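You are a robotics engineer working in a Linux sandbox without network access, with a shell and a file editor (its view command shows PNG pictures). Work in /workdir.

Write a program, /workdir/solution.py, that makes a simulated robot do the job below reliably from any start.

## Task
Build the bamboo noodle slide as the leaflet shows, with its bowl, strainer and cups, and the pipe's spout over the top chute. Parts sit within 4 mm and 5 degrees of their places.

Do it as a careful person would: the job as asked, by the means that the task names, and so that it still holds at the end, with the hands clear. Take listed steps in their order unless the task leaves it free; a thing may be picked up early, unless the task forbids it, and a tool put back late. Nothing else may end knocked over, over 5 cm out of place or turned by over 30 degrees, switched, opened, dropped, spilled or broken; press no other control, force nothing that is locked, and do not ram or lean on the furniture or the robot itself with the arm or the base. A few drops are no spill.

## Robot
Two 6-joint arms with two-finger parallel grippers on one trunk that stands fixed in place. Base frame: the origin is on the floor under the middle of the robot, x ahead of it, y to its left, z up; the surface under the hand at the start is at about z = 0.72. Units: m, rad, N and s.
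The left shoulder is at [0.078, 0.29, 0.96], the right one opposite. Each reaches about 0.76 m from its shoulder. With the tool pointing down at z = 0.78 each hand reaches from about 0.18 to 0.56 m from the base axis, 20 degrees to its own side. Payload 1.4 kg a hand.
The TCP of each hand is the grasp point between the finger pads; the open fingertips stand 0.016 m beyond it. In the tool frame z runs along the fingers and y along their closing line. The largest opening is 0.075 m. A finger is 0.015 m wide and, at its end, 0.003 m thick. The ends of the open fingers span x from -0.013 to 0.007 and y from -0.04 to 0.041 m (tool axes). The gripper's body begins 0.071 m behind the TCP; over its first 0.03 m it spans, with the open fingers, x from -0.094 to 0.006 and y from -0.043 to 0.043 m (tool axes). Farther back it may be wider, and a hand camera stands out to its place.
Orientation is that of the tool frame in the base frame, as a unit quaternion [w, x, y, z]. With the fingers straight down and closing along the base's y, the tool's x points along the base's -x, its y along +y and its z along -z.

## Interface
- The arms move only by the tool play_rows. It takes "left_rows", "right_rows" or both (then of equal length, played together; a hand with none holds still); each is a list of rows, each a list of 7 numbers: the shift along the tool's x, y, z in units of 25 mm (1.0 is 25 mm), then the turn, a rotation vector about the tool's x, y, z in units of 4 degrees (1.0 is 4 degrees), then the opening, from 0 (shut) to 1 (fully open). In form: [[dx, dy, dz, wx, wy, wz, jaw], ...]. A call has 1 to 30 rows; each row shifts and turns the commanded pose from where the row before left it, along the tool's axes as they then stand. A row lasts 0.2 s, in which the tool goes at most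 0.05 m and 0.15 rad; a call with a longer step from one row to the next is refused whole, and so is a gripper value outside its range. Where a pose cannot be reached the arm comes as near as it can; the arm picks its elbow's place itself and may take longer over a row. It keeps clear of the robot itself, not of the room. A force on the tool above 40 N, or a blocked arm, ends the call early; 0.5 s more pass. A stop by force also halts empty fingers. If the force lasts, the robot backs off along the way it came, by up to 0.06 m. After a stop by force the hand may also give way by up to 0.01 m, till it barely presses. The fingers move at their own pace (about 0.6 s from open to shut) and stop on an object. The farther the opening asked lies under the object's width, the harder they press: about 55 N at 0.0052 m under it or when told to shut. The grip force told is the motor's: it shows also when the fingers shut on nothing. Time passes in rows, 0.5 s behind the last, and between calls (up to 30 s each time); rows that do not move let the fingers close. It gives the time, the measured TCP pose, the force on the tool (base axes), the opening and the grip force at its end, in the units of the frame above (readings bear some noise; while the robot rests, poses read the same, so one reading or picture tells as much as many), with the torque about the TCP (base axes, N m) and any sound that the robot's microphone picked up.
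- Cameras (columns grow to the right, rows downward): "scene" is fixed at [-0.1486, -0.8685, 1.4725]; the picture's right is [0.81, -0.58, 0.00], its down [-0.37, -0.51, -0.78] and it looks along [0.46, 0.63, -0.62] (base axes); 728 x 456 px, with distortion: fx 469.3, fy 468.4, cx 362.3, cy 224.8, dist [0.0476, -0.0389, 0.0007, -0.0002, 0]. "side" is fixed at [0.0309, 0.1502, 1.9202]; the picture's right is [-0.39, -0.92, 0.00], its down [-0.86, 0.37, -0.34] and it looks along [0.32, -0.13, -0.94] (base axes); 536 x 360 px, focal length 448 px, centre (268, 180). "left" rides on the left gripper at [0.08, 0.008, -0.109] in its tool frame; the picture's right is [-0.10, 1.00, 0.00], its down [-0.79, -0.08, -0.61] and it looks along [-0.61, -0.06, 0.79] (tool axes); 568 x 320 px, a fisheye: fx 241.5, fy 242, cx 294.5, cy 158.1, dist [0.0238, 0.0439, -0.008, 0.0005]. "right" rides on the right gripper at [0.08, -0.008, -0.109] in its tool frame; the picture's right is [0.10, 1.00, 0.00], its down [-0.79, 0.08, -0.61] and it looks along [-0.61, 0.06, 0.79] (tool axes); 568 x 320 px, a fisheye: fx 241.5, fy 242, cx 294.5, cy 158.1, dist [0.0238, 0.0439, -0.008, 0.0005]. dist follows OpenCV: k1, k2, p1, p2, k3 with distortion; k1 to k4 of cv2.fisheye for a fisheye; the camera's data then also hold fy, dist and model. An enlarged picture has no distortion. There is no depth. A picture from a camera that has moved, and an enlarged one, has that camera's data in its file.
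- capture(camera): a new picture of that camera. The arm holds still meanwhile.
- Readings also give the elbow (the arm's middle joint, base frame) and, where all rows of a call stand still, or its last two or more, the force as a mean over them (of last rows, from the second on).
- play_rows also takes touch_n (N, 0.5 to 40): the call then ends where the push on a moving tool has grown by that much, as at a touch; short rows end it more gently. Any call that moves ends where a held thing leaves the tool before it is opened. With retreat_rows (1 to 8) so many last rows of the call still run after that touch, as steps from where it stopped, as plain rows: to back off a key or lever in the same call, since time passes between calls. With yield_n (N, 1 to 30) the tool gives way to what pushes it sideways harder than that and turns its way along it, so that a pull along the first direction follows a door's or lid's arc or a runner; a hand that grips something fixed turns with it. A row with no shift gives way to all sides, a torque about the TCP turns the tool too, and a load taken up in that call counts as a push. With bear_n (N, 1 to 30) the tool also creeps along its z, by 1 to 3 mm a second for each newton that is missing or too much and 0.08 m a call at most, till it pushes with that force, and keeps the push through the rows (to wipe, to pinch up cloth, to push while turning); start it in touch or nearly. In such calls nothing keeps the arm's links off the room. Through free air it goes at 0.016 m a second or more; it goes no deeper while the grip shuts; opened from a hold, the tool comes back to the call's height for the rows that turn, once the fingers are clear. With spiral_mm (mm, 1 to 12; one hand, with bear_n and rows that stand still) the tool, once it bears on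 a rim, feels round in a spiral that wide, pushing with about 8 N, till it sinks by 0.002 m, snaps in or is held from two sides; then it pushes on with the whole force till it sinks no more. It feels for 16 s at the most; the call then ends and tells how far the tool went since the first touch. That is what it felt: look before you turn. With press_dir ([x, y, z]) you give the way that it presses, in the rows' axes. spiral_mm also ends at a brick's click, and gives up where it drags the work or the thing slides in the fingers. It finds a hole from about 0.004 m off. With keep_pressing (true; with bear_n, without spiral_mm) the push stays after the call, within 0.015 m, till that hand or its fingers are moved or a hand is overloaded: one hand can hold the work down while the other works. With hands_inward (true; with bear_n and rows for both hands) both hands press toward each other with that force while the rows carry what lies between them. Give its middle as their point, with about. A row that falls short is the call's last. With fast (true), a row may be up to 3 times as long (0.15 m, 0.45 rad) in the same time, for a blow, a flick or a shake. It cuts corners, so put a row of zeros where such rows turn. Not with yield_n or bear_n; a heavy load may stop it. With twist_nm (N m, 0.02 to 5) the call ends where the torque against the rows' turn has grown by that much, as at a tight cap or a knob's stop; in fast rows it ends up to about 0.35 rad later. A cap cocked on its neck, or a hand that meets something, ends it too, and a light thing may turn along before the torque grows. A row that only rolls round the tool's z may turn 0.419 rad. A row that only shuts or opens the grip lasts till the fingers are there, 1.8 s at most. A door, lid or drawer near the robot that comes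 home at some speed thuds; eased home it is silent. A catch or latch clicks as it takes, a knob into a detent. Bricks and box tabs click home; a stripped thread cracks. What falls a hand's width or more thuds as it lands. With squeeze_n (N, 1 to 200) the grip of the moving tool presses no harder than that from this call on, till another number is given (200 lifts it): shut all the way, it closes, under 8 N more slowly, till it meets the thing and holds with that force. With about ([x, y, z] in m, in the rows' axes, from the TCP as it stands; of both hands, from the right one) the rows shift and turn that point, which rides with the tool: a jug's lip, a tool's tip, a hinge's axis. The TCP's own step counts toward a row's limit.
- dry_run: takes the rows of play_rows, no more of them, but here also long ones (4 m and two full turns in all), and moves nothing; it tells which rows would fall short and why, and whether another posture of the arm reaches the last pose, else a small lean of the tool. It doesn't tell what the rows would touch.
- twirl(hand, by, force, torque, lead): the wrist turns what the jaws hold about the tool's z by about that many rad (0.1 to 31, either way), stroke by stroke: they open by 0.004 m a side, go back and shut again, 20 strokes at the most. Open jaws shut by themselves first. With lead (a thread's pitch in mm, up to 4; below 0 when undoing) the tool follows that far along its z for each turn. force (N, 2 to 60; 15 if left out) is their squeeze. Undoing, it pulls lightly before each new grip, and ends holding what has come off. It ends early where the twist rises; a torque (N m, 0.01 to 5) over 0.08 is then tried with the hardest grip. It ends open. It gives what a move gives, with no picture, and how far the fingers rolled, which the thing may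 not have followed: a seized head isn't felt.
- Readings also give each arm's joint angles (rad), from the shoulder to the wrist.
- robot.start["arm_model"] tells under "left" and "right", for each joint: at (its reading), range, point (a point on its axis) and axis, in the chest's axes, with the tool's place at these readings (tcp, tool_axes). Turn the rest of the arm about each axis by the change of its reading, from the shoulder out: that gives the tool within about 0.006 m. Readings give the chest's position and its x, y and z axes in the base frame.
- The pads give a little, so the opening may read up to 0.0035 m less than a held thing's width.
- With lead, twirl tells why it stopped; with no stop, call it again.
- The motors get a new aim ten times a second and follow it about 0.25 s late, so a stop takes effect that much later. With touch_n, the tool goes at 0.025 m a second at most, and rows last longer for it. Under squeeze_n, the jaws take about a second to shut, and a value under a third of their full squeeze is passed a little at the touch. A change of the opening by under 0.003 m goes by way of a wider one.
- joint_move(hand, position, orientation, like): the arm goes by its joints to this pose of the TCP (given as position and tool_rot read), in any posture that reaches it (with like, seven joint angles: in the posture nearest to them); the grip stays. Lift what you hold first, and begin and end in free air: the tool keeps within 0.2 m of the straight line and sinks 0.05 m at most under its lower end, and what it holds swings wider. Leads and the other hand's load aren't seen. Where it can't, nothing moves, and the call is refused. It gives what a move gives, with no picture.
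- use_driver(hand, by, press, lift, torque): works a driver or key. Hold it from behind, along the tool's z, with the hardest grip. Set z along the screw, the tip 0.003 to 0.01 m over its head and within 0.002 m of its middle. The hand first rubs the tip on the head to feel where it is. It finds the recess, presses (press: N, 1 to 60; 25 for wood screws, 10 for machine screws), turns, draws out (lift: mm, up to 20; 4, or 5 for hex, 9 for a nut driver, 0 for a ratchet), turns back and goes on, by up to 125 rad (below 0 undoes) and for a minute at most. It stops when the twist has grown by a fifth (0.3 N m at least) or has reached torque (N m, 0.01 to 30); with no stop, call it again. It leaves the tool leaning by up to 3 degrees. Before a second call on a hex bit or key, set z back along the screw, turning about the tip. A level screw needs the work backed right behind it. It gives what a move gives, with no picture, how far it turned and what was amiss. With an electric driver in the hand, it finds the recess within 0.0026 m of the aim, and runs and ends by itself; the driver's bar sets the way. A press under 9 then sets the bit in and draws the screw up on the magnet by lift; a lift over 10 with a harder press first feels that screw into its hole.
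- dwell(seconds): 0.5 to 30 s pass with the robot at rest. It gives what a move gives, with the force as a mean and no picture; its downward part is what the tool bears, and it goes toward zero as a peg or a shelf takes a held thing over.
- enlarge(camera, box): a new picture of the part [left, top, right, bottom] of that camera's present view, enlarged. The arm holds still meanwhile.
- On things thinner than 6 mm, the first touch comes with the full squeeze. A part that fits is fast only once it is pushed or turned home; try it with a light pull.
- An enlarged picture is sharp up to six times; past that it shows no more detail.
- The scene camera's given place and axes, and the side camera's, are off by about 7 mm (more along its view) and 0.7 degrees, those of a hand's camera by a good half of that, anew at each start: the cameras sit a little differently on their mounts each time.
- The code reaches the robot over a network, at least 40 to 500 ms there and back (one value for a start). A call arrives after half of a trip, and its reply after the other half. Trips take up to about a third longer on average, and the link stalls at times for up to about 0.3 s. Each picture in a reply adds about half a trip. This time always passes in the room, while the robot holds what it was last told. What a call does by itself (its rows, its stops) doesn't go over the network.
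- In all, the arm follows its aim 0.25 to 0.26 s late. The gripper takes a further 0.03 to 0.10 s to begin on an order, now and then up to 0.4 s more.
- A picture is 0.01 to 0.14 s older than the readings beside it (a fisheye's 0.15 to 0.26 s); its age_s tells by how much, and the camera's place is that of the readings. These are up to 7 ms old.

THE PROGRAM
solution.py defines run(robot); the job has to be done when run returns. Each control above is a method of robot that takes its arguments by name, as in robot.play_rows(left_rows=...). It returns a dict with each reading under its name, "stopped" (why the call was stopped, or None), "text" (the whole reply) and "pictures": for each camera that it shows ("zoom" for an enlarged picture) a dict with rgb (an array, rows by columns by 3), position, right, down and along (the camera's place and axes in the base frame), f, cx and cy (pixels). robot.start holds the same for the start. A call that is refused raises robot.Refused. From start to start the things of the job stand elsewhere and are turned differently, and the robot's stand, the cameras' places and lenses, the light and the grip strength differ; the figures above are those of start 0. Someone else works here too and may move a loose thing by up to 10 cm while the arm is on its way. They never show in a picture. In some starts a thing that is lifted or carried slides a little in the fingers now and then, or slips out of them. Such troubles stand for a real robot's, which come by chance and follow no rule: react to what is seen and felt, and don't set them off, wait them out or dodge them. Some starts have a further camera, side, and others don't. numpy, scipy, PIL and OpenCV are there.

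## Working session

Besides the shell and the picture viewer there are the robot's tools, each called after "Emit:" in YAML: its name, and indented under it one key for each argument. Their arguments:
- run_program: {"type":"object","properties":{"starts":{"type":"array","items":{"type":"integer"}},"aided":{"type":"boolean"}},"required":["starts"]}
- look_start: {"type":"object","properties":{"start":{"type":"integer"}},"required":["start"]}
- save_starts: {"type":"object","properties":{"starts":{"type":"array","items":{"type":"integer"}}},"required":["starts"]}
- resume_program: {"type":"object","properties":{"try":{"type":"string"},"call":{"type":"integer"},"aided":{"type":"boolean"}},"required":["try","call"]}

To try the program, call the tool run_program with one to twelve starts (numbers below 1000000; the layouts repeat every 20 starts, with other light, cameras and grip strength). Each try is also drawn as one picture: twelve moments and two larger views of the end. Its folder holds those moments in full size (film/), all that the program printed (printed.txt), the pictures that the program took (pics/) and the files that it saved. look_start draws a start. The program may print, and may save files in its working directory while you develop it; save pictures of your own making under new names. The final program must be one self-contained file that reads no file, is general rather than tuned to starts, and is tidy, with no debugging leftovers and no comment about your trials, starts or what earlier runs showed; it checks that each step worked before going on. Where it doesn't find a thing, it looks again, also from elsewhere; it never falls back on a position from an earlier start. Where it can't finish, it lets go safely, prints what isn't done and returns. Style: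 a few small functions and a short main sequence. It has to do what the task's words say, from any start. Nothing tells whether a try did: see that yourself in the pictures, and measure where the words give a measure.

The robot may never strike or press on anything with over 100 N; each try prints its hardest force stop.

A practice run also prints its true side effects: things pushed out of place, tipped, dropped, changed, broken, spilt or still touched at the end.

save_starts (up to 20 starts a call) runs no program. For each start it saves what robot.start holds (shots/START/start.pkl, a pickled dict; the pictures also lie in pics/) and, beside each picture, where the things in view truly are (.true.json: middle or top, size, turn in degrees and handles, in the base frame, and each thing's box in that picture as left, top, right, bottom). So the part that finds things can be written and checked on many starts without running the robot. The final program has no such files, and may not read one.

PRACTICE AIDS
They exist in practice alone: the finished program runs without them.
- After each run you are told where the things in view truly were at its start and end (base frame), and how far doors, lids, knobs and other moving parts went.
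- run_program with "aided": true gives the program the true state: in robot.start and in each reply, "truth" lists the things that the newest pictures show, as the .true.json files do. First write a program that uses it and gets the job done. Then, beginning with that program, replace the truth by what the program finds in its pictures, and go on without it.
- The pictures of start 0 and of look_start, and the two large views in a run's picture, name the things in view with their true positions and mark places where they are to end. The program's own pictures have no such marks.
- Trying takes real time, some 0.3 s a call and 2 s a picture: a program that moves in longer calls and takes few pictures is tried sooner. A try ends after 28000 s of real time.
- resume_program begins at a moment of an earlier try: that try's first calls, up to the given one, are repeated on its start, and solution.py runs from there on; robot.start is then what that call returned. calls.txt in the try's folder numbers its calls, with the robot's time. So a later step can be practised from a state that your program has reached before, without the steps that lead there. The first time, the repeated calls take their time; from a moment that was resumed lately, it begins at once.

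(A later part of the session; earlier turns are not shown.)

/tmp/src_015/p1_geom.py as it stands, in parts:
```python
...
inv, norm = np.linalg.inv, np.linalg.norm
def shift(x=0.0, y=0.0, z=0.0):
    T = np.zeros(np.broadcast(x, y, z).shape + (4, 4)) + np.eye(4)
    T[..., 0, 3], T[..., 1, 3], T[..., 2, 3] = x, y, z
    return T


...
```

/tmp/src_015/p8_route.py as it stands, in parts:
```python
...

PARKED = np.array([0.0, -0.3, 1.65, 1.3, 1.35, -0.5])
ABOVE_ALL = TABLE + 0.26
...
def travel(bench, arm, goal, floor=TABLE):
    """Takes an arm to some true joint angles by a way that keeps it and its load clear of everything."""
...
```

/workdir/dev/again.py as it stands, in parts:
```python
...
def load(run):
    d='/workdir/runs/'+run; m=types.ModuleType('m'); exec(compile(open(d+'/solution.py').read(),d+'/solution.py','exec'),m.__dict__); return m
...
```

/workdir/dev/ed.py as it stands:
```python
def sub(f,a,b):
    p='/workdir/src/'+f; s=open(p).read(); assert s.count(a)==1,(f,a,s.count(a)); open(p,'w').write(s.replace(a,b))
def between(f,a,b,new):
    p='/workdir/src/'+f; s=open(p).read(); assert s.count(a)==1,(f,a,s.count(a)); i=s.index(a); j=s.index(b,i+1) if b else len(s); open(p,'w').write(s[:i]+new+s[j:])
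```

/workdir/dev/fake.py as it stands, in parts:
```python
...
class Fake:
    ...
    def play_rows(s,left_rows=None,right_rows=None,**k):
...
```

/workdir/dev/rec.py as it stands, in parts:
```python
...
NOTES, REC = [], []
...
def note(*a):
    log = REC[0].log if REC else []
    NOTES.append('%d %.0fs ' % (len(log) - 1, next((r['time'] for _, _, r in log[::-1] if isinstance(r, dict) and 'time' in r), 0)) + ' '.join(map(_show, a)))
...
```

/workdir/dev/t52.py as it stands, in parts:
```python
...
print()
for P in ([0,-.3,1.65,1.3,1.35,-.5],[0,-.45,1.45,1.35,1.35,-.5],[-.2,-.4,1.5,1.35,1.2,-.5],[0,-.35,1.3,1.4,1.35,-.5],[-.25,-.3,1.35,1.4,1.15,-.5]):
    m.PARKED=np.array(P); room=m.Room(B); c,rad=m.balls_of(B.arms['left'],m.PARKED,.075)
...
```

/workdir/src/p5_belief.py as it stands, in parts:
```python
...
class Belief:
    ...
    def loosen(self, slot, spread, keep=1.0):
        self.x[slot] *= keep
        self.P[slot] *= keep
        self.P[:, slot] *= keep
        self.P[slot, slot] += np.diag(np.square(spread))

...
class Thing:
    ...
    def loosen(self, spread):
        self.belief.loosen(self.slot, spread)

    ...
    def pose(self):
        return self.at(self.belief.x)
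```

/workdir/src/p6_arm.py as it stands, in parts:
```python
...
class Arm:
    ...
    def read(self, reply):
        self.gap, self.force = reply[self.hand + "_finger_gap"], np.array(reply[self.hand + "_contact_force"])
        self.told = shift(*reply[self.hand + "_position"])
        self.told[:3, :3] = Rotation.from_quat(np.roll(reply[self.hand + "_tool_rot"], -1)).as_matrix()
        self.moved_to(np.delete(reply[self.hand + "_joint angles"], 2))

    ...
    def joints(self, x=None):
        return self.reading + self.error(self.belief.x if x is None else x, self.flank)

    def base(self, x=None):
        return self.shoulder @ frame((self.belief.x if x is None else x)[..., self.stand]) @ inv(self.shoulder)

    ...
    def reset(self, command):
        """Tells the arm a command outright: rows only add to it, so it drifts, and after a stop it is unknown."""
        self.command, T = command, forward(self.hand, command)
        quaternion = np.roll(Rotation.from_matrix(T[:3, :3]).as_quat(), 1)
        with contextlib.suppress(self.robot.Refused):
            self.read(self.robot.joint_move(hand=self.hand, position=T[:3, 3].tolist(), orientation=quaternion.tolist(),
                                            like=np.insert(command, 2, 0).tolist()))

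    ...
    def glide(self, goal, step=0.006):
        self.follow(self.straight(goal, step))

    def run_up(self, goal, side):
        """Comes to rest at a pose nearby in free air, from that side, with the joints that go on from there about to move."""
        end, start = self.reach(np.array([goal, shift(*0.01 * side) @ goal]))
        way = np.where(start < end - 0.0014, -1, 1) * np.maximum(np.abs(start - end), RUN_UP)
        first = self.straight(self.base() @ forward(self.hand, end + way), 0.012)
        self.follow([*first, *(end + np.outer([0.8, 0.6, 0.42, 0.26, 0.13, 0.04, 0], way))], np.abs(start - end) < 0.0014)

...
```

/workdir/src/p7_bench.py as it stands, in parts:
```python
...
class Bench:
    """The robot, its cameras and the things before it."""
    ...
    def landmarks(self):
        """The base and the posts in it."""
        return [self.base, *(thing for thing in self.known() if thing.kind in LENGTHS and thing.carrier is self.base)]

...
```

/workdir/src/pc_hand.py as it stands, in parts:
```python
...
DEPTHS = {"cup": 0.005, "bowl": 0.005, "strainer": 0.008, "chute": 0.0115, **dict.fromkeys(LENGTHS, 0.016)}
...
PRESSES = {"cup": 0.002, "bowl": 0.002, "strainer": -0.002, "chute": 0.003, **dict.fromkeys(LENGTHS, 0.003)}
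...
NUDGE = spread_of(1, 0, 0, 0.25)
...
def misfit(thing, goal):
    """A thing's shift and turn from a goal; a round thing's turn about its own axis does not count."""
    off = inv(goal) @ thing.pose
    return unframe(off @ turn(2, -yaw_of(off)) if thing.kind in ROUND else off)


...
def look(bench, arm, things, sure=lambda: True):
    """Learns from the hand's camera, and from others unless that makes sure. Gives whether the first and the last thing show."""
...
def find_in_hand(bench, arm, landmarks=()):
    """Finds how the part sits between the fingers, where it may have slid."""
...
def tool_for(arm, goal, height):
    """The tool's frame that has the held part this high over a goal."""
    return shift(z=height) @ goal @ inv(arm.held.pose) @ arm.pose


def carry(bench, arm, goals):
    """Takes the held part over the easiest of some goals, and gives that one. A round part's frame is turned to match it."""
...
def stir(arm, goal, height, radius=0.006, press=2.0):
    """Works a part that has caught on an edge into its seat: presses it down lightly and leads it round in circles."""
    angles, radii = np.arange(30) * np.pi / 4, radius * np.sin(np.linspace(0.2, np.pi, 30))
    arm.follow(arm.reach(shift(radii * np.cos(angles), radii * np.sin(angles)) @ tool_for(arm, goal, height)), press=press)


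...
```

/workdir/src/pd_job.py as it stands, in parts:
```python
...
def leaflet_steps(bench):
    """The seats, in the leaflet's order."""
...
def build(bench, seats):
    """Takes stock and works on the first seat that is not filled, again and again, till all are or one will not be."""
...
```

View /workdir/start0/pics/000_scene.png

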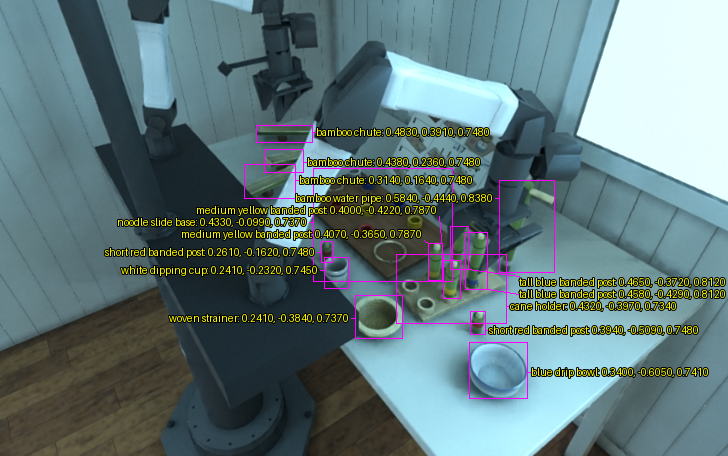

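```bash
cd /workdir/dev; python - <<'E'
s=open('t52.py').read()
s=s.replace("for P in ([0,-.3,1.65,1.3,1.35,-.5],[0,-.45,1.45,1.35,1.35,-.5],[-.2,-.4,1.5,1.35,1.2,-.5],[0,-.35,1.3,1.4,1.35,-.5],[-.25,-.3,1.35,1.4,1.15,-.5]):","for P in ([-.25,-.2,1.4,1.4,1.15,-.5],[-.25,-.2,1.4,1.4,1.35,-.7],[-.3,-.25,1.45,1.4,1.35,-.8],[-.3,-.15,1.35,1.4,1.4,-.8],[-.35,-.2,1.4,1.4,1.35,-.9]):")
open('t52.py','w').write(s)
E
OMP_NUM_THREADS=1 python t52.py | tail -6; cat /tmp/s1.log /tmp/s2.log | grep 015_; cd /workdir; python - <<'E'
import json,glob
ys=[]
for n in range(20):
    t=json.load(open(glob.glob(f'shots/{n}/pics/*scene.true.json')[0])); t=t['things'] if isinstance(t,dict) else t
    b=[x for x in t if 'base' in x['name']]; ys.append(b[0]['centre'][1] if b else None)
print(ys)
E
```

```text
[-0.25, -0.2, 1.4, 1.4, 1.15, -0.5] [0.3258 0.3176 1.1427] ymax 0.40 zmax 1.40 xmin -0.04 [0.2114 0.3718 1.1736] [ 1.9012 -0.4535  0.72  ] ['82', '53', '50', '38', '31', '7', '27']
[-0.25, -0.2, 1.4, 1.4, 1.35, -0.7] [0.3241 0.3584 1.1383] ymax 0.43 zmax 1.40 xmin -0.04 [0.2131 0.4087 1.1844] [ 1.3256 -0.1128  0.72  ] ['82', '70', '66', '52', '52', '26', '55']
[-0.3, -0.25, 1.45, 1.4, 1.35, -0.8] [0.3104 0.3716 1.1363] ymax 0.45 zmax 1.40 xmin -0.05 [0.2008 0.423  1.1843] [ 1.2526 -0.0873  0.72  ] ['83', '72', '68', '52', '55', '30', '55']
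[-0.3, -0.15, 1.35, 1.4, 1.4, -0.8] [0.3327 0.3873 1.1415] ymax 0.46 zmax 1.41 xmin -0.02 [0.2224 0.4339 1.1929] [ 1.2281 -0.0065  0.72  ] ['82', '88', '86', '69', '77', '51', '77']
[-0.35, -0.2, 1.4, 1.4, 1.35, -0.9] [0.3206 0.3922 1.1404] ymax 0.47 zmax 1.40 xmin -0.03 [0.2125 0.4446 1.1908] [ 1.2135 -0.0569  0.72  ] ['83', '90', '88', '72', '75', '50', '72']
0.5417080001363952
015_start21 416 682 220.7955720424652
015_start27 290 454 429.35227847099304
015_start20 297 462 208.88893914222717
015_start28 394 618 325.5060122013092
015_start26 359 581 199.24671149253845
015_start54 382 640 331.16542172431946
015_start38 489 784 550.1173315048218
[-0.099, -0.087, -0.141, -0.105, 0.0, 0.035, -0.045, -0.107, -0.114, 0.034, -0.059, -0.104, -0.057, -0.142, -0.09, -0.089, 0.04, 0.003, -0.089, -0.15]
```

```bash
cd /workdir/dev; pkill -f snap.py; PYTHONPATH=. python - <<'E'
from ed import *
sub('p8_route.py','PARKED = np.array([0.0, -0.3, 1.65, 1.3, 1.35, -0.5])','PARKED = np.array([-0.25, -0.2, 1.4, 1.4, 1.35, -0.7])')
E
cat > exp5.py <<'E'

def _truth(kind, near):
    x = next(r for _, _, r in REC[0].log[::-1] if isinstance(r, dict) and 'truth' in r)['truth']; x = x['things'] if isinstance(x, dict) else x
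    c = [t for t in x if {'blue': 'tall'}.get(kind, kind) in t['name']]; b = [t for t in x if 'base' in t['name']]
    t = min(c, key=lambda t: norm(np.array(t['centre']) - near)) if c else None
    return '%s tilt %s base %s' % (t and t['centre'], t and t['tilt'], b and (b[0]['centre'][:2], b[0]['yaw']))
def trials(bench, arm, seat, n):
    thing, depth, press = arm.held, DEPTHS[seat.kind], PRESSES[seat.kind]
    carry(bench, arm, seat.pose[None])
    for k in range(n):
        if k % 4 == 0:
            arm.reset(arm.command); bench.base.loosen(NUDGE); find_in_hand(bench, arm, bench.landmarks())
        v = k % 4; r = bench.dice.uniform(*((0.0015, 0.0035) if seat.kind in ('cup', 'bowl') else (0.0028, 0.005))); a = bench.dice.uniform(0, 2 * np.pi)
        off = shift(r * np.cos(a), r * np.sin(a))
        arm.run_up(tool_for(arm, seat.pose @ off, depth + 0.009), Z)
        bench.base.loosen(NUDGE); look(bench, arm, [*bench.landmarks(), thing])
        goal = seat.pose @ off; first = max(depth - 0.008, -press)
        m0 = misfit(thing, seat.pose)
        arm.glide(tool_for(arm, goal, first), 0.0025); m1 = misfit(thing, seat.pose); m2 = m1
        blocked = m1[2] > max(first + 0.003, 0.002)
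        if blocked:
            if v < 3 or k > 8: stir(arm, goal, depth - 0.003, *[(0.006, 2.0), (0.007, 4.0), (0.005, 1.0), (0.004, 3.0)][v])
            else:
                v = 9; down = (-arm.told[2, :3]).tolist()
                reply = arm.robot.play_rows(**{arm.hand + '_rows': [[0] * 7] * 5}, bear_n=5, spiral_mm=6, press_dir=down)
                arm.read(reply); note('SPIRAL', reply['stopped'], arm.force, reply['text'].replace('\n', ';')[-300:]); arm.sense = np.zeros(6); arm.reset(arm.reading)
            m2 = misfit(thing, seat.pose)
        arm.glide(tool_for(arm, goal, -press), 0.003)
        note('TRIAL', thing, v, 'off', round(r * 1e3, 1), round(np.degrees(a)), m0, 'B' if blocked else 'free', m1, m2, misfit(thing, seat.pose), _truth(seat.kind, thing.pose[:3, 3]))
        arm.glide(shift(z=depth + 0.018 - misfit(thing, seat.pose)[2]) @ arm.pose, 0.004)
def main(robot):
    bench = Bench(robot); seats = leaflet_steps(bench)
    for arm in bench.arms.values(): arm.travel([arm.joints() - [0, 0.25, 0, 0, 0, 0], PARKED])
    plain = insert
    def tested(bench, arm, seat):
        n, seat.n = seat.n, 0
        if n: trials(bench, arm, seat, n)
        plain(bench, arm, seat)
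    globals()['insert'] = tested
    chosen = [seats[i] for i in (0, 2, 4, 5, 6)]
    for s, n in zip(chosen, (12, 12, 16, 12, 16)): s.n = n
    globals()['inspect'] = lambda *a: None
    build(bench, chosen)
E
cd ..; dev/build.sh dev/rec.py dev/exp5.py; rm -rf __pycache__
```

```text
1893 solution.py
```

Emit:
run_program:
  starts: [40,63]
  aided: true

```text
start 40: the program ran to its end; ended at 1325 s after 622 calls; force stops 0; side effects: none; picture: runs/016_start40/film.png
truly, at the start (base frame, m): noodle slide base middle [0.433, -0.099, 0.737], turned -89.0 degrees; short red banded post middle [0.394, -0.509, 0.748], turned -167.0 degrees; short red banded post middle [0.261, -0.162, 0.748], turned -88.0 degrees; bamboo chute middle [0.314, 0.164, 0.748], turned -179.0 degrees; medium yellow banded post middle [0.407, -0.365, 0.787], turned -97.0 degrees; medium yellow banded post middle [0.4, -0.422, 0.787], turned -97.0 degrees; bamboo chute middle [0.438, 0.236, 0.748], turned -2.0 degrees; tall blue banded post middle [0.465, -0.372, 0.812], turned -97.0 degrees; tall blue banded post middle [0.458, -0.429, 0.812], turned -97.0 degrees; bamboo chute middle [0.483, 0.391, 0.748], turned 135.0 degrees; bamboo water pipe middle [0.584, -0.444, 0.838], turned -71.0 degrees; blue drip bowl middle [0.34, -0.605, 0.741], turned -102.0 degrees; woven strainer middle [0.241, -0.384, 0.737], turned -82.0 degrees; white dipping cup middle [0.229, 0.015, 0.745], turned 31.0 degrees; white dipping cup middle [0.241, -0.232, 0.745], turned -3.0 degrees; cane holder middle [0.432, -0.397, 0.734], turned -97.0 degrees
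truly, at the end (base frame, m): noodle slide base middle [0.433, -0.099, 0.737], turned -89.0 degrees; short red banded post middle [0.377, -0.023, 0.766], turned -174.0 degrees; short red banded post middle [0.38, -0.153, 0.766], turned -55.0 degrees; bamboo chute middle [0.314, 0.164, 0.748], turned -179.0 degrees; medium yellow banded post middle [0.407, -0.365, 0.787], turned -97.0 degrees; medium yellow banded post middle [0.4, -0.422, 0.787], turned -97.0 degrees; bamboo chute middle [0.378, -0.108, 0.81], turned -89.0 degrees; tall blue banded post middle [0.465, -0.372, 0.812], turned -97.0 degrees; tall blue banded post middle [0.458, -0.429, 0.812], turned -97.0 degrees; bamboo chute middle [0.483, 0.391, 0.748], turned 135.0 degrees; bamboo water pipe middle [0.584, -0.444, 0.838], turned -71.0 degrees; blue drip bowl middle [0.385, -0.243, 0.759], turned 41.0 degrees; woven strainer middle [0.241, -0.384, 0.737], turned -82.0 degrees; white dipping cup middle [0.357, 0.066, 0.763], turned -118.0 degrees; white dipping cup middle [0.241, -0.232, 0.745], turned -3.0 degrees; leaflet middle [0.688, -0.154, 0.853], turned -93.0 degrees

start 63: the program ran to its end; ended at 1502 s after 675 calls; force stops 0; side effects: none; picture: runs/016_start63/film.png
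truly, at the start (base frame, m): noodle slide base middle [0.586, -0.105, 0.737], turned -88.0 degrees; short red banded post middle [0.416, -0.27, 0.748], turned -84.0 degrees; short red banded post middle [0.48, -0.514, 0.748], turned 84.0 degrees; bamboo chute middle [0.574, 0.153, 0.748], turned 6.0 degrees; medium yellow banded post middle [0.589, -0.35, 0.787], turned -91.0 degrees; medium yellow banded post middle [0.588, -0.408, 0.787], turned -91.0 degrees; bamboo chute middle [0.595, 0.231, 0.748], turned -1.0 degrees; tall blue banded post middle [0.647, -0.352, 0.812], turned -91.0 degrees; tall blue banded post middle [0.646, -0.41, 0.812], turned -91.0 degrees; bamboo chute middle [0.569, 0.397, 0.748], turned 25.0 degrees; bamboo water pipe middle [0.625, -0.489, 0.838], turned -28.0 degrees; blue drip bowl middle [0.387, -0.539, 0.741], turned 2.0 degrees; woven strainer middle [0.382, -0.395, 0.737], turned -35.0 degrees; white dipping cup middle [0.38, 0.057, 0.745], turned -63.0 degrees; white dipping cup middle [0.372, -0.088, 0.745], turned 175.0 degrees; cane holder middle [0.617, -0.38, 0.734], turned -91.0 degrees
truly, at the end (base frame, m): noodle slide base middle [0.581, -0.106, 0.737], turned -87.0 degrees; short red banded post middle [0.529, -0.162, 0.766], turned 3.0 degrees; short red banded post middle [0.522, -0.032, 0.766], turned 49.0 degrees; bamboo chute middle [0.574, 0.153, 0.748], turned 6.0 degrees; medium yellow banded post middle [0.589, -0.35, 0.787], turned -91.0 degrees; medium yellow banded post middle [0.588, -0.408, 0.787], turned -91.0 degrees; bamboo chute middle [0.528, -0.117, 0.81], turned -87.0 degrees; tall blue banded post middle [0.647, -0.352, 0.812], turned -91.0 degrees; tall blue banded post middle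 [0.646, -0.41, 0.812], turned -91.0 degrees; bamboo chute middle [0.569, 0.397, 0.748], turned 25.0 degrees; bamboo water pipe middle [0.625, -0.489, 0.838], turned -28.0 degrees; blue drip bowl middle [0.535, -0.251, 0.759], turned 5.0 degrees; woven strainer middle [0.382, -0.395, 0.737], turned -35.0 degrees; white dipping cup middle [0.38, 0.057, 0.745], turned -63.0 degrees; white dipping cup middle [0.501, 0.056, 0.763], turned -126.0 degrees; leaflet middle [0.852, -0.06, 0.853], turned -97.0 degrees
```

```bash
cd /workdir; cat > dev/t53.py <<'E'
import sys,re,glob
for f in sorted(glob.glob('/workdir/runs/%s_*/notes.txt'%sys.argv[1])):
    print(f)
    for l in open(f):
        if 'TRIAL' in l:
            w=l.split(); v=re.findall(r'\[([^\]]*\|[^\]]*)\]',l); g=[[float(x) for x in s.replace('|','').split()] for s in v]
            print(w[0],w[3],'v'+w[4],'off',w[6],w[7],'B' if ' B ' in l else '-',' / '.join('%.1f %.1f %.1f'%tuple(x[:3]) for x in g),re.sub(r'[\[\](),]','',l[l.rindex('|'):].split(']',1)[1]).strip())
        if 'SPIRAL' in l or 'SETBACK' in l: print(l.strip()[:420])
E
python dev/t53.py 016 | grep -v " - " | cut -c1-330
```

```text
/workdir/runs/016_start40/notes.txt
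50 cup v0 off 3.4 263 B -0.3 -5.5 12.9 / 1.3 -4.3 4.1 / 1.8 -2.7 0.1 / 1.3 -2.2 0.1 0.355 0.066 0.765 tilt 1 base 0.433 -0.099 -89.0
61 cup v2 off 3 10 B 2.9 -0.1 12.6 / 6.3 2.3 3.4 / 1.4 -0.5 0.9 / 1.6 0.0 -1.7 0.356 0.066 0.764 tilt 1 base 0.433 -0.099 -89.0
75 cup v0 off 2.2 332 B 2.3 -2.2 12.9 / 6.2 0.7 4.7 / 2.5 -1.7 -0.1 / 2.5 -1.8 -1.5 0.356 0.065 0.763 tilt 1 base 0.433 -0.099 -89.0
90 252s SPIRAL None [-1.5  3.   7.1] 1.391, -0.733];right_elbow: [0.0237, -0.291, 1.2179];left joints allow a turn about the tool's z of: [0.698, -3.491];the left tool went since the first touch: [-0.0029, -0.0029, -0.0004];chest position: [-0.0002, -0.0001, 0.9601];chest axes: [[1.0, 0.0, 0.0001], [0.0, 1.0, 0.0], [-0.0001, 0.0
92 cup v9 off 3.3 80 B -1.9 1.7 13.3 / 1.7 4.2 3.5 / 1.5 1.2 2.4 / 0.7 2.1 -1.9 0.358 0.065 0.764 tilt 1 base 0.433 -0.099 -89.0
111 cup v2 off 1.8 113 B -0.4 0.6 13.5 / 3.3 3.3 3.0 / -0.3 0.0 0.3 / 0.2 0.7 -1.1 0.357 0.067 0.764 tilt 1 base 0.433 -0.099 -89.0
117 cup v3 off 2.1 59 B 0.6 1.5 13.0 / 3.7 3.7 2.8 / -0.7 -0.1 -2.0 / 0.7 1.0 -1.7 0.357 0.066 0.763 tilt 1 base 0.433 -0.099 -89.0
156 bowl v0 off 2.9 73 B 2.2 2.7 13.4 / 2.2 4.5 3.9 / 0.5 0.8 -0.1 / 0.4 1.4 0.3 0.386 -0.242 0.761 tilt 1 base 0.433 -0.099 -89.0
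171 412s SPIRAL None [4.2 2.  7.3] , -0.644];right_elbow: [0.2449, -0.2871, 1.1661];right joints allow a turn about the tool's z of: [2.793, -1.396];the right tool went since the first touch: [0.0009, -0.0003, -0.0014];chest position: [-0.0002, 0.0, 0.9601];chest axes: [[1.0, 0.0, 0.0001], [0.0, 1.0, -0.0001], [-0.0001, 0.0001, 
173 bowl v9 off 3 97 B 0.7 3.9 14.4 / 0.3 5.9 4.6 / -0.1 4.9 6.2 / -1.3 6.3 5.0 0.391 -0.241 0.765 tilt 0 base 0.433 -0.099 -89.0
188 bowl v1 off 3.3 314 B 3.9 -2.1 13.7 / 3.7 -0.3 4.2 / 2.4 -0.8 -0.7 / 1.9 -0.8 -0.6 0.384 -0.244 0.759 tilt 0 base 0.433 -0.099 -89.0
198 474s SPIRAL None [1.4 1.6 7.1] 456, -0.742];right_elbow: [0.249, -0.284, 1.163];right joints allow a turn about the tool's z of: [2.967, -1.222];the right tool went since the first touch: [0.0014, -0.0002, -0.0018];chest position: [-0.0002, 0.0, 0.9601];chest axes: [[1.0, 0.0, 0.0001], [0.0, 1.0, -0.0001], [-0.0001, 0.0001, 
200 bowl v9 off 2.4 105 B 1.0 3.4 14.1 / 0.5 5.9 5.0 / -0.5 5.0 6.6 / -1.5 5.1 4.3 0.39 -0.241 0.765 tilt 0 base 0.433 -0.099 -89.0
265 red v0 off 3.1 125 B -1.9 3.0 24.6 / -1.4 2.3 14.5 / -0.2 0.4 12.0 / -0.1 0.2 -1.0 0.377 -0.023 0.766 tilt 0 base 0.433 -0.099 -89.0
271 red v1 off 3.5 200 B -3.1 -0.4 25.3 / -3.5 0.4 15.2 / 0.2 -1.3 6.9 / -1.0 0.1 -0.2 0.376 -0.022 0.766 tilt 1 base 0.433 -0.099 -89.0
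277 red v2 off 3.4 254 B -0.1 -3.6 25.0 / -1.7 -0.9 12.7 / -0.3 -1.2 12.6 / -1.1 -0.1 -0.5 0.376 -0.023 0.766 tilt 1 base 0.433 -0.099 -89.0
282 637s SPIRAL None [-1.4 -5.   6.4] 61, 0.597, 1.491, 1.623];right_elbow: [0.2029, -0.194, 1.172];right joints allow a turn about the tool's z of: [0.349, -3.84];the right tool went since the first touch: [-0.0017, 0.001, 0.0002];chest position: [-0.0001, -0.0001, 0.9601];chest axes: [[1.0, 0.0, 0.0], [0.0, 1.0, 0.0], [0.0, 0.
284 red v9 off 4.8 184 B -4.5 -1.7 23.9 / -5.0 -0.7 16.8 / -7.0 -2.3 15.0 / -8.1 -0.8 15.2 0.375 -0.016 0.783 tilt 1 base 0.433 -0.099 -89.0
299 red v1 off 3.8 180 B -3.3 -0.1 24.3 / -3.4 0.1 15.2 / -0.1 -1.2 7.1 / -1.1 -0.2 -0.1 0.377 -0.022 0.766 tilt 1 base 0.433 -0.099 -89.0
305 red v2 off 4.1 58 B 2.7 3.8 25.4 / 2.9 2.5 16.2 / 1.9 1.7 14.4 / 1.5 1.1 -0.1 0.377 -0.024 0.766 tilt 1 base 0.433 -0.099 -89.0
320 red v0 off 4.4 157 B -5.1 2.7 25.9 / -5.2 3.0 16.7 / -0.6 0.5 11.4 / -1.2 0.5 -0.1 0.377 -0.022 0.766 tilt 1 base 0.433 -0.099 -89.0
326 red v1 off 3.6 193 B -3.9 -0.5 26.3 / -3.8 -0.5 15.5 / -0.2 -0.7 6.8 / -0.8 -0.3 -0.4 0.376 -0.022 0.766 tilt 1 base 0.433 -0.099 -89.0
332 red v2 off 4.7 238 B -1.8 -3.3 25.4 / -0.9 -4.5 15.8 / -1.1 0.0 14.6 / -2.4 -0.8 -0.0 0.376 -0.023 0.766 tilt 1 base 0.433 -0.099 -89.0
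338 red v3 off 4.6 8 B 4.9 1.6 25.6 / 5.3 1.2 15.9 / 6.9 2.3 15.2 / 5.3 2.2 15.5 0.379 -0.03 0.783 tilt 1 base 0.433 -0.099 -89.0
348 red v0 off 4.6 85 B -0.5 4.5 24.7 / -1.1 5.3 16.7 / 0.8 0.9 12.1 / 1.1 -0.2 -0.6 0.377 -0.023 0.766 tilt 1 base 0.433 -0.099 -89.0
359 red v2 off 3.5 3 B 4.9 0.9 24.1 / 4.8 1.3 17.1 / 3.0 1.1 15.2 / -0.6 1.2 0.8 0.377 -0.024 0.766 tilt 1 base 0.433 -0.099 -89.0
365 red v3 off 4.3 43 B 3.5 1.5 24.3 / 2.8 2.7 16.0 / 3.9 1.6 15.2 / 3.0 2.8 15.1 0.38 -0.026 0.783 tilt 1 base 0.433 -0.099 -89.0
402 red v0 off 2.9 33 B 2.8 2.2 25.9 / 2.1 3.8 16.3 / 1.4 1.5 11.9 / 1.8 1.3 0.5 0.38 -0.154 0.766 tilt 1 base 0.433 -0.099 -89.0
408 red v1 off 4.1 135 B -4.4 2.8 25.6 / -3.1 3.2 15.7 / -0.5 -0.1 7.2 / -0.4 0.1 0.4 0.38 -0.153 0.766 tilt 1 base 0.433 -0.099 -89.0
418 938s SPIRAL None [-1.4 -5.   5.5] 0.817, 1.861, -0.782];right_elbow: [0.2171, -0.1659, 1.147];right joints allow a turn about the tool's z of: [2.967, -1.222];the right tool went since the first touch: [-0.0013, 0.0002, 0.0003];chest position: [-0.0001, -0.0001, 0.9601];chest axes: [[1.0, 0.0, 0.0], [0.0, 1.0, 0.0], [0.0, 0.
420 red v9 off 3.2 195 B -3.5 -1.3 24.8 / -2.6 0.0 12.9 / -2.0 0.6 0.3 / -1.4 1.1 0.0 0.379 -0.153 0.766 tilt 0 base 0.433 -0.099 -89.0
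434 red v1 off 3.3 313 B 3.3 -2.1 25.1 / 3.0 -1.4 15.6 / 0.3 -0.2 7.1 / 0.6 -0.1 0.1 0.379 -0.154 0.766 tilt 1 base 0.433 -0.099 -89.0
440 red v2 off 3.9 127 B -2.4 3.3 25.6 / -2.4 3.6 16.5 / -0.5 1.0 14.8 / 0.1 0.5 0.6 0.38 -0.153 0.766 tilt 1 base 0.433 -0.099 -89.0
464 red v2 off 4.4 359 B 5.8 -1.5 24.1 / 5.0 -0.2 16.4 / 1.6 1.1 13.2 / 1.4 0.2 0.4 0.379 -0.154 0.766 tilt 2 base 0.433 -0.099 -89.0
470 red v3 off 4.4 1 B 5.4 -0.9 25.6 / 5.6 -1.0 16.3 / 7.0 -0.6 16.6 / 6.3 0.3 14.9 0.379 -0.16 0.783 tilt 1 base 0.433 -0.099 -89.0
509 chute v0 off 3.5 140 B -3.4 2.3 19.7 / -0.9 2.5 7.7 / -2.6 0.6 3.0 / -0.2 3.1 0.1 0.379 -0.107 0.811 tilt 0 base 0.433 -0.099 -89.0
520 chute v2 off 3 324 B 1.1 -2.6 18.6 / 3.1 -0.4 7.6 / 0.3 -3.1 5.1 / 2.9 -0.4 0.7 0.377 -0.109 0.811 tilt 0 base 0.433 -0.099 -89.0
540 chute v1 off 3.7 106 B -2.0 2.2 18.6 / 0.1 3.2 7.7 / -2.0 0.8 -0.1 / -0.7 1.7 0.6 0.379 -0.107 0.811 tilt 1 base 0.433 -0.099 -89.0
546 chute v2 off 3.1 304 B -0.3 -3.7 16.9 / 1.4 -3.1 11.7 / -0.0 -2.3 5.3 / 3.1 -0.3 1.0 0.377 -0.109 0.811 tilt 0 base 0.433 -0.099 -89.0
566 chute v1 off 4.2 290 B -0.4 -5.3 17.9 / 2.5 -2.7 10.8 / 0.2 -4.0 10.4 / 1.9 -2.6 10.6 0.375 -0.109 0.822 tilt 1 base 0.433 -0.099 -89.0
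591 chute v1 off 4.5 195 B -3.9 -2.1 19.1 / -0.4 0.0 10.2 / -4.9 -1.2 1.6 / -2.8 -0.0 2.1 0.377 -0.105 0.814 tilt 3 base 0.433 -0.099 -89.0
602 chute v3 off 4.9 192 B -4.7 -1.4 18.9 / -0.5 -0.4 10.4 / -1.5 -1.0 2.6 / 0.6 0.5 0.6 0.378 -0.106 0.811 tilt 0 base 0.433 -0.099 -89.0
/workdir/runs/016_start63/notes.txt
77 cup v1 off 2.5 147 B -0.7 1.2 14.3 / -1.6 -0.2 2.5 / -0.1 0.5 -3.2 / 0.4 1.4 -0.8 0.508 0.059 0.765 tilt 1 base 0.586 -0.105 -88.0
88 264s SPIRAL None [ 7.2 -2.3  5.4] 1, 1.414, 1.363, -0.702];right_elbow: [0.024, -0.2901, 1.2182];left joints allow a turn about the tool's z of: [1.92, -2.269];the left tool went since the first touch: [-0.0012, 0.0, -0.0003];chest position: [-0.0002, -0.0, 0.96];chest axes: [[1.0, 0.0, 0.0001], [0.0, 1.0, 0.0], [-0.0001, 0.0
90 cup v9 off 3 216 B -5.7 -5.6 11.4 / -3.6 -4.4 3.0 / 3.3 0.7 3.9 / 1.2 2.2 0.9 0.507 0.061 0.767 tilt 8 base 0.586 -0.105 -88.0
104 cup v1 off 2.7 267 B -1.1 -3.6 14.2 / -0.9 -4.2 4.5 / 0.1 -4.5 3.6 / 2.4 -1.1 -0.4 0.507 0.058 0.764 tilt 1 base 0.586 -0.105 -88.0
128 cup v1 off 2.3 64 B 1.4 1.5 14.6 / 2.8 1.4 3.0 / 1.0 -1.7 -1.5 / 2.0 0.1 -1.4 0.509 0.058 0.764 tilt 1 base 0.586 -0.105 -88.0
134 cup v2 off 3.5 116 B -1.4 2.7 12.6 / -0.9 3.5 3.7 / -0.5 1.6 -0.4 / -0.5 1.7 -0.4 0.509 0.059 0.764 tilt 2 base 0.586 -0.105 -88.0
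140 cup v3 off 2.9 76 B -0.4 3.0 12.8 / -0.7 2.9 2.7 / -0.8 1.3 -0.5 / -0.8 1.2 -0.8 0.509 0.059 0.764 tilt 1 base 0.586 -0.105 -88.0
183 bowl v1 off 1.6 144 B -1.5 -2.7 12.3 / -1.6 2.2 2.0 / 0.6 -1.0 -0.7 / -0.1 -0.1 0.0 0.537 -0.248 0.76 tilt 1 base 0.586 -0.105 -88.0
203 bowl v0 off 3.4 275 B -0.1 -3.6 13.8 / -0.7 -3.9 5.0 / 2.0 -4.5 4.3 / 1.7 -4.5 4.5 0.533 -0.25 0.765 tilt 1 base 0.586 -0.105 -88.0
214 bowl v2 off 1.9 13 B 2.9 -1.2 13.1 / 2.2 -2.4 4.7 / 1.5 -0.4 0.6 / 1.0 -0.3 -0.1 0.536 -0.25 0.76 tilt 1 base 0.586 -0.105 -88.0
219 521s SPIRAL None [ 3.3 -1.7  7. ] 3, 1.541, 1.475];right_elbow: [0.2511, -0.2969, 1.1609];right joints allow a turn about the tool's z of: [0.524, -3.665];the right tool went since the first touch: [-0.0006, -0.0006, -0.0011];chest position: [-0.0002, -0.0, 0.96];chest axes: [[1.0, 0.0, 0.0002], [0.0, 1.0, 0.0], [-0.0002, 0.
221 bowl v9 off 3.5 269 B 0.5 -7.8 11.0 / -0.1 -6.7 4.6 / -1.0 -5.1 6.2 / 0.1 -0.9 -1.1 0.536 -0.249 0.76 tilt 1 base 0.586 -0.105 -88.0
246 bowl v3 off 2.6 228 B -0.3 -3.6 12.8 / -0.7 -4.8 4.6 / -0.6 -5.0 4.6 / -0.7 -0.6 1.0 0.536 -0.248 0.761 tilt 1 base 0.586 -0.105 -88.0
286 red v0 off 3.2 352 B 2.5 1.0 27.1 / 0.8 2.4 15.1 / 1.1 -0.4 8.5 / 0.5 1.4 0.5 0.529 -0.03 0.766 tilt 1 base 0.586 -0.105 -88.0
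292 red v1 off 4.8 251 B -3.5 -4.4 26.0 / -6.9 0.2 17.1 / -1.2 -0.6 5.1 / -1.8 -0.1 1.5 0.528 -0.029 0.768 tilt 1 base 0.586 -0.105 -88.0
298 red v2 off 3.8 38 B 2.3 2.2 24.7 / 0.2 3.1 15.5 / 0.3 -0.3 10.8 / 0.3 0.3 -0.5 0.529 -0.03 0.766 tilt 1 base 0.586 -0.105 -88.0
303 692s SPIRAL stopped in row 5 (right hand): it sank and bears again, or is held from two sides; the commanded pose is now the measured one [-1.8  0.1  3. ] right tool went since the first touch: [0.0004, -0.0019, -0.0154];chest position: [-0.0002, -0.0, 0.96];chest axes: [[1.0, 0.0, 0.0001], [0.0, 1.0, 0.0], [-0.0001, 0.0, 1.
305 red v9 off 3.2 244 B -2.3 -1.9 27.3 / -3.0 -1.1 14.5 / -1.7 -0.4 0.0 / -1.9 0.1 0.3 0.528 -0.029 0.766 tilt 1 base 0.586 -0.105 -88.0
314 red v0 off 3.1 357 B 2.6 0.6 25.8 / 0.3 1.9 13.5 / 0.3 -0.1 10.8 / 0.8 -0.1 -0.7 0.529 -0.03 0.767 tilt 0 base 0.586 -0.105 -88.0
320 red v1 off 3.6 11 B 3.0 0.5 24.7 / 2.2 2.1 14.6 / 1.4 -2.3 3.4 / 0.7 -1.2 -0.1 0.527 -0.031 0.766 tilt 1 base 0.584 -0.106 -88.0
326 red v2 off 2.9 61 B -0.4 4.7 26.4 / -2.7 7.6 16.6 / 0.6 0.8 11.3 / 1.0 0.8 0.3 0.527 -0.031 0.766 tilt 1 base 0.584 -0.106 -88.0
331 772s SPIRAL None [2.5 1.4 7.3] 325, 1.997, 0.44];right_elbow: [0.2272, -0.1769, 1.1459];right joints allow a turn about the tool's z of: [1.571, -2.618];the right tool went since the first touch: [0.0003, -0.0013, -0.0003];chest position: [-0.0003, -0.0, 0.96];chest axes: [[1.0, 0.0, 0.0002], [0.0, 1.0, 0.0], [-0.0002, 0.0, 
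333 red v9 off 4.3 198 B -5.6 -0.7 25.2 / -8.3 2.7 17.0 / -10.4 9.0 16.6 / -12.6 11.1 16.3 0.535 -0.019 0.783 tilt 2 base 0.584 -0.106 -88.0
342 red v0 off 4.6 43 B 3.4 2.6 26.4 / 0.4 7.4 16.1 / 0.9 0.9 7.4 / 0.9 1.1 -0.9 0.527 -0.031 0.766 tilt 1 base 0.584 -0.106 -88.0
348 red v1 off 2.9 71 B 0.6 4.1 26.2 / -1.2 7.0 16.5 / 0.7 0.5 3.5 / 0.5 1.6 0.2 0.527 -0.031 0.766 tilt 1 base 0.584 -0.106 -88.0
354 red v2 off 3.7 286 B 0.9 -2.5 26.7 / -1.0 -0.4 13.3 / -0.2 -1.2 14.2 / -0.2 0.1 1.4 0.525 -0.031 0.768 tilt 1 base 0.584 -0.106 -88.0
360 red v3 off 4.7 160 B -4.5 3.9 28.2 / -5.9 7.1 16.2 / -4.1 4.3 16.3 / -9.5 12.6 16.4 0.537 -0.022 0.783 tilt 3 base 0.584 -0.106 -88.0
369 red v0 off 3.3 60 B -0.2 5.3 28.7 / -1.3 6.5 15.4 / 0.9 0.4 7.3 / 0.3 0.6 -1.1 0.527 -0.031 0.766 tilt 1 base 0.584 -0.106 -88.0
375 red v1 off 3.5 254 B -1.8 -2.4 25.4 / -3.1 -0.1 15.0 / 0.3 -3.3 4.3 / -0.6 -2.6 0.5 0.523 -0.032 0.766 tilt 1 base 0.581 -0.106 -87.0
381 red v2 off 3.8 216 B -3.7 0.6 25.5 / -5.1 3.3 16.8 / -3.3 0.0 16.8 / -8.1 7.4 15.6 0.53 -0.023 0.783 tilt 3 base 0.581 -0.106 -87.0
387 red v3 off 3.5 244 B -2.8 -2.2 26.4 / -3.1 -0.7 15.5 / -1.1 -1.9 9.5 / -0.9 -0.3 1.1 0.523 -0.032 0.767 tilt 0 base 0.581 -0.106 -87.0
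431 red v0 off 3.8 105 B -0.4 2.5 23.7 / -0.7 3.3 16.1 / 0.3 4.1 15.0 / -0.0 4.7 15.4 0.534 -0.161 0.783 tilt 1 base 0.581 -0.106 -87.0
442 red v2 off 4.9 151 B -4.6 1.4 25.5 / -4.6 1.5 16.1 / -0.5 0.6 14.5 / -0.7 -0.7 -0.3 0.529 -0.162 0.766 tilt 0 base 0.581 -0.106 -87.0
447 1044s SPIRAL None [-2.5 -2.2  4.7] , 0.611, 1.62, 0.147];right_elbow: [0.271, -0.235, 1.132];right joints allow a turn about the tool's z of: [1.92, -2.269];the right tool went since the first touch: [-0.0012, 0.0001, -0.0006];chest position: [-0.0002, -0.0, 0.96];chest axes: [[1.0, 0.0, 0.0001], [0.0, 1.0, 0.0], [-0.0001, 0
449 red v9 off 3 90 B -0.1 2.0 26.2 / -0.3 3.5 16.3 / -0.9 4.6 15.4 / 0.1 5.7 15.5 0.535 -0.161 0.783 tilt 1 base 0.581 -0.106 -87.0
458 red v0 off 4 45 B 2.7 3.4 24.0 / 3.2 2.9 16.4 / 0.9 3.7 16.3 / 0.8 4.2 15.6 0.533 -0.16 0.783 tilt 1 base 0.581 -0.106 -87.0
464 red v1 off 3.7 335 B 3.3 -0.2 26.5 / 2.2 0.3 15.5 / 3.2 -1.1 4.3 / 2.5 -1.3 -0.6 0.529 -0.162 0.766 tilt 0 base 0.581 -0.106 -87.0
470 red v2 off 4.6 226 B -3.8 -1.2 26.1 / -4.5 -2.5 16.4 / -1.3 -0.5 14.7 / -1.7 -1.3 -0.1 0.529 -0.161 0.766 tilt 1 base 0.581 -0.106 -87.0
475 1110s SPIRAL stopped in row 5 (right hand): it sank and bears again, or is held from two sides; the commanded pose is now the measured one [ 0.3 -0.4  1.7] ight tool went since the first touch: [-0.0017, -0.0003, -0.0151];chest position: [-0.0002, -0.0, 0.96];chest axes: [[1.0, 0.0, 0.0001], [0.0, 1.0, 0.0], [-0.0001, 0.0, 1
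477 red v9 off 3.1 51 B 0.6 1.5 23.8 / 0.1 1.3 14.7 / -0.2 -0.5 0.3 / 0.9 -0.6 -0.6 0.529 -0.162 0.766 tilt 1 base 0.581 -0.106 -87.0
486 red v0 off 4 316 B 3.5 -0.5 26.6 / 3.1 -0.4 14.8 / 2.1 -2.0 9.1 / 2.1 -0.6 -0.1 0.528 -0.162 0.766 tilt 1 base 0.581 -0.106 -87.0
492 red v1 off 3.2 34 B 2.3 3.6 25.1 / 1.9 4.0 17.0 / 3.4 3.8 16.6 / 2.7 4.4 16.5 0.533 -0.164 0.783 tilt 1 base 0.581 -0.106 -87.0
503 red v3 off 5 12 B 5.1 0.5 25.4 / 5.0 1.1 16.5 / 5.3 1.3 16.7 / 5.1 2.1 16.0 0.532 -0.166 0.783 tilt 1 base 0.581 -0.106 -87.0
542 chute v0 off 4.6 86 B -0.4 3.7 16.4 / 2.7 3.4 8.9 / -1.1 0.0 -0.9 / 0.8 1.7 -0.3 0.529 -0.117 0.811 tilt 1 base 0.581 -0.106 -87.0
553 chute v2 off 3.9 15 B 2.8 1.8 20.1 / 5.7 1.4 8.7 / 1.7 -1.1 1.9 / 3.9 0.5 0.7 0.528 -0.121 0.813 tilt 1 base 0.581 -0.106 -87.0
575 chute v1 off 4.3 150 B -4.4 1.7 18.5 / -2.1 3.3 9.9 / -4.4 0.1 -1.2 / -2.8 0.7 -0.6 0.526 -0.116 0.811 tilt 0 base 0.581 -0.106 -87.0
583 chute v2 off 3.4 255 B -1.4 -3.0 14.8 / 2.4 -2.3 11.0 / 0.7 -4.3 9.6 / 3.2 -1.5 6.9 0.526 -0.116 0.817 tilt 4 base 0.581 -0.106 -87.0
590 1350s SPIRAL None [-9.5 10.2  8. ] 49, -0.714];right_elbow: [0.0221, -0.2899, 1.2172];left joints allow a turn about the tool's z of: [1.222, -2.967];the left tool went since the first touch: [0.0031, -0.0007, -0.001];chest position: [-0.0003, 0.0001, 0.96];chest axes: [[1.0, 0.0, 0.0002], [0.0, 1.0, -0.0002], [-0.0002, 0.00
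592 chute v9 off 4.6 169 B -6.6 -2.3 16.0 / -0.5 -0.5 10.2 / 8.9 0.2 -0.7 / 0.6 1.6 4.0 0.527 -0.116 0.815 tilt 4 base 0.581 -0.106 -87.0
602 chute v0 off 4.9 174 B -6.1 0.4 18.6 / -3.7 2.9 10.5 / -4.8 -0.1 1.4 / -2.5 0.1 1.0 0.526 -0.115 0.812 tilt 1 base 0.581 -0.106 -87.0
608 chute v1 off 4.3 220 B -5.6 -5.6 16.3 / -1.7 -0.3 11.8 / -5.4 -0.8 0.4 / -1.8 1.1 1.8 0.526 -0.117 0.813 tilt 1 base 0.581 -0.106 -87.0
616 chute v2 off 4.2 193 B -3.9 -2.1 19.4 / -1.7 -2.7 10.7 / -3.1 -0.3 6.5 / -1.4 0.9 2.4 0.526 -0.115 0.813 tilt 2 base 0.581 -0.106 -87.0
624 chute v3 off 4.2 203 B -6.5 -5.0 14.4 / -0.3 -0.7 10.4 / -4.6 -0.2 1.6 / -1.9 1.2 2.8 0.526 -0.115 0.815 tilt 3 base 0.581 -0.106 -87.0
639 chute v1 off 4.2 19 B 2.7 0.8 15.0 / 4.1 1.9 9.1 / -1.4 -1.4 -0.7 / 2.3 0.8 -0.4 0.528 -0.119 0.811 tilt 1 base 0.581 -0.106 -87.0
647 chute v2 off 3.3 81 B -0.1 1.6 15.8 / 1.3 4.1 7.1 / -1.4 1.1 2.2 / 0.3 3.2 0.1 0.529 -0.117 0.811 tilt 1 base 0.581 -0.106 -87.0
655 chute v3 off 4.9 356 B 4.3 -1.8 17.1 / 8.1 0.2 12.0 / 8.1 -1.1 10.3 / 10.8 3.9 9.6 0.531 -0.124 0.822 tilt 4 base 0.581 -0.106 -87.0
```

```bash
cd /workdir; for d in runs/016_*; do stat -c %y $d/t0.txt $d/notes.txt | cut -c12-19 | xargs; grep -E "in hand|SETBACK|stock|closer|sought|sighted" $d/notes.txt | grep -v "sought 2" | cut -d' ' -f1,3- | cut -c1-90 | awk '{printf "%s; ", $0} END{print ""}' | sed 's/in hand //g'; done; grep -E "ran up|lowered|stirred|pressed|seen down|released" runs/016_start63/notes.txt | cut -c1-100
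```

```text
21:00:20 21:33:50
40 cup 2 5 0.58 0.58 0.51 0.46 0.37 0.579; 45 cup 2 5 0.62 0.6 0.38 0.28 0.21 0.622; 70 cup 2 5 0.63 0.64 0.4 0.26 0.23 0.637; 96 cup 2 5 0.62 0.62 0.52 0.3 0.21 0.62; 122 cup 2 5 0.64 0.62 0.55 0.27 0.24 0.635; 133 stock red 0.312; 133 stock cup 0.359; 145 bowl 3 5 0.58 0.58 0.43 0.36 0.29 0.581; 151 bowl 3 5 0.64 0.6 0.55 0.34 0.15 0.639; 178 bowl 3 5 0.63 0.63 0.45 0.22 0.19 0.635; 205 bowl 3 5 0.65 0.62 0.5 0.19 0.17 0.646; 230 bowl 3 5 0.64 0.63 0.56 0.18 0.15 0.636; 254 red 3 5 0.61 0.61 0.56 0.23 0.16 0.613; 260 red 3 5 0.6 0.6 0.54 0.22 0.21 0.604; 289 red 3 5 0.64 0.62 0.53 0.2 0.24 0.64; 315 red 3 5 0.61 0.61 0.53 0.32 0.21 0.613; 343 red 3 5 0.6 0.59 0.51 0.24 0.19 0.602; 371 red 3 5 0.61 0.61 0.54 0.46 0.21 0.615; 393 red 2 5 0.72 0.72 0.6 0.22 0.19 0.725; 397 red 2 5 0.75 0.75 0.63 0.3 0.15 0.753; 424 red 2 5 0.75 0.76 0.63 0.25 0.14 0.758; 449 red 2 5 0.75 0.75 0.58 0.27 0.15 0.754; 475 red 2 5 0.77 0.77 0.62 0.3 0.15 0.767; 499 chute 3 5 0.84 0.85 0.8 0.76 0.41 0.845; 504 chute 3 5 0.79 0.78 0.74 0.68 0.28 0.788; 530 chute 3 5 0.79 0.78 0.74 0.68 0.27 0.787; 556 chute 3 5 0.79 0.78 0.74 0.64 0.27 0.792; 581 chute 3 5 0.79 0.79 0.74 0.66 0.25 0.791; 608 chute 3 5 0.77 0.77 0.73 0.68 0.27 0.773; 
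21:00:21 21:37:33
52 sought 3 holder [ 0.615 -0.373  0.72 ]; 63 cup 3 5 0.55 0.54 0.51 0.35 0.32 0.546; 67 cup 2 5 0.5 0.49 0.45 0.2 0.15 0.501; 94 cup 2 5 0.51 0.53 0.35 0.15 0.11 0.529; 118 cup 2 5 0.56 0.53 0.5 0.15 0.17 0.558; 145 cup 2 6 0.48 0.48 0.43 0.14 0.16 0.484; 168 bowl 3 5 0.67 0.66 0.61 0.49 0.34 0.665; 173 bowl 3 5 0.63 0.63 0.56 0.19 0.17 0.627; 198 bowl 3 5 0.64 0.63 0.57 0.21 0.17 0.643; 226 bowl 3 5 0.63 0.62 0.58 0.24 0.18 0.635; 252 bowl 3 5 0.63 0.61 0.57 0.22 0.17 0.631; 276 red 2 5 0.65 0.65 0.57 0.21 0.12 0.654; 281 red 2 5 0.75 0.74 0.67 0.35 0.18 0.746; 309 red 2 5 0.76 0.75 0.65 0.37 0.17 0.756; 337 red 2 5 0.76 0.76 0.65 0.37 0.23 0.759; 364 red 2 5 0.72 0.72 0.59 0.32 0.22 0.716; 392 red 2 5 0.75 0.76 0.65 0.38 0.23 0.76; 422 red 3 5 0.62 0.62 0.58 0.32 0.18 0.624; 426 red 2 5 0.65 0.65 0.51 0.18 0.17 0.649; 453 red 2 5 0.61 0.6 0.54 0.19 0.17 0.606; 481 red 2 5 0.65 0.64 0.59 0.21 0.17 0.646; 508 red 2 5 0.59 0.61 0.53 0.17 0.17 0.614; 532 chute 3 5 0.87 0.87 0.74 0.62 0.59 0.868; 537 chute 3 5 0.78 0.78 0.65 0.37 0.25 0.784; 565 chute 3 5 0.79 0.79 0.65 0.36 0.2 0.793; 597 chute 3 5 0.73 0.74 0.33 0.4 0.3 0.737; 629 chute 3 5 0.49 0.73 0.39 0.29 0.23 0.728; 661 chute 3 5 0.36 0.64 0.59 0.2 0.47 0.638; 675 stock cup 0.318; 
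147 377s ran up cup [0.9 -0.0 15.6 | 0.1 -0.1 0.0]
148 380s lowered cup [1.6 1.3 0.8 | 0.3 -0.3 0.0] [ 0.2 -1.3  2.1]
149 380s seen down cup [0.5 -0.3 -0.3 | -0.6 0.2 0.0]
152 384s released cup [0.1 -0.6 -0.4 | 0.6 -0.2 0.0]
254 577s ran up bowl [0.3 -2.6 14.4 | -0.5 -0.3 0.0]
256 580s ran up bowl [0.2 -0.9 11.0 | 0.0 -0.3 -0.0]
257 582s lowered bowl [-0.3 -1.9 5.4 | -0.1 -0.2 -0.0] [-1.3 -1.   5.8]
258 589s stirred bowl [0.9 -0.2 0.4 | -0.0 -0.0 -0.0] [-5.8  1.1  0. ]
259 589s seen down bowl [0.7 -0.7 -0.3 | 0.1 -0.1 -0.0]
262 594s released bowl [0.4 -1.5 -0.0 | 0.2 -1.1 0.0]
394 924s ran up red [-1.0 1.9 29.9 | 0.6 0.3 0.0]
396 927s ran up red [-1.6 2.2 26.2 | 0.5 0.2 -0.0]
398 930s ran up red [-0.5 2.7 27.2 | 0.5 0.3 0.0]
400 934s ran up red [-1.4 2.4 26.5 | 0.6 0.2 0.0]
401 936s lowered red [-1.3 2.6 14.6 | 0.6 0.2 -0.0] [-0.8  0.4  6.3]
402 943s stirred red [0.1 0.4 11.0 | 0.0 0.2 0.0] [-2.   0.  -0.6]
403 945s pressed red [-0.2 1.0 -0.6 | 0.0 0.2 -0.0] [-2.3 -1.9  2.3]
404 945s seen down red [-0.3 1.5 -0.1 | 0.8 0.2 -0.0]
407 949s released red [-0.7 0.5 -0.2 | 0.6 0.6 -0.0]
510 1184s ran up red [-0.1 1.2 28.6 | 0.3 -0.3 -0.0]
511 1187s lowered red [-0.8 -1.1 7.9 | -0.2 -0.1 -0.0] [0.8 0.8 2.7]
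512 1188s pressed red [-0.5 -0.8 -0.4 | 0.0 -0.1 0.0] [1.7 0.9 4.9]
513 1188s seen down red [-0.4 -0.3 -0.3 | 1.1 0.0 0.0]
516 1193s released red [0.0 -0.1 0.2 | 1.3 0.2 0.0]
663 1490s ran up chute [-1.3 -2.0 19.7 | -1.0 0.4 0.2]
665 1493s ran up chute [-0.2 0.4 18.5 | -0.3 0.1 0.2]
666 1495s lowered chute [-0.5 0.6 3.5 | -0.1 0.2 0.0] [1.6 0.1 1.2]
667 1497s pressed chute [0.6 1.5 -0.5 | 0.5 -0.3 -0.1] [1.2 0.2 2. ]
668 1497s seen down chute [0.3 0.3 0.5 | 0.3 -0.4 -0.3]
671 1501s released chute [0.8 0.8 -1.0 | 0.0 -0.2 0.3]
```

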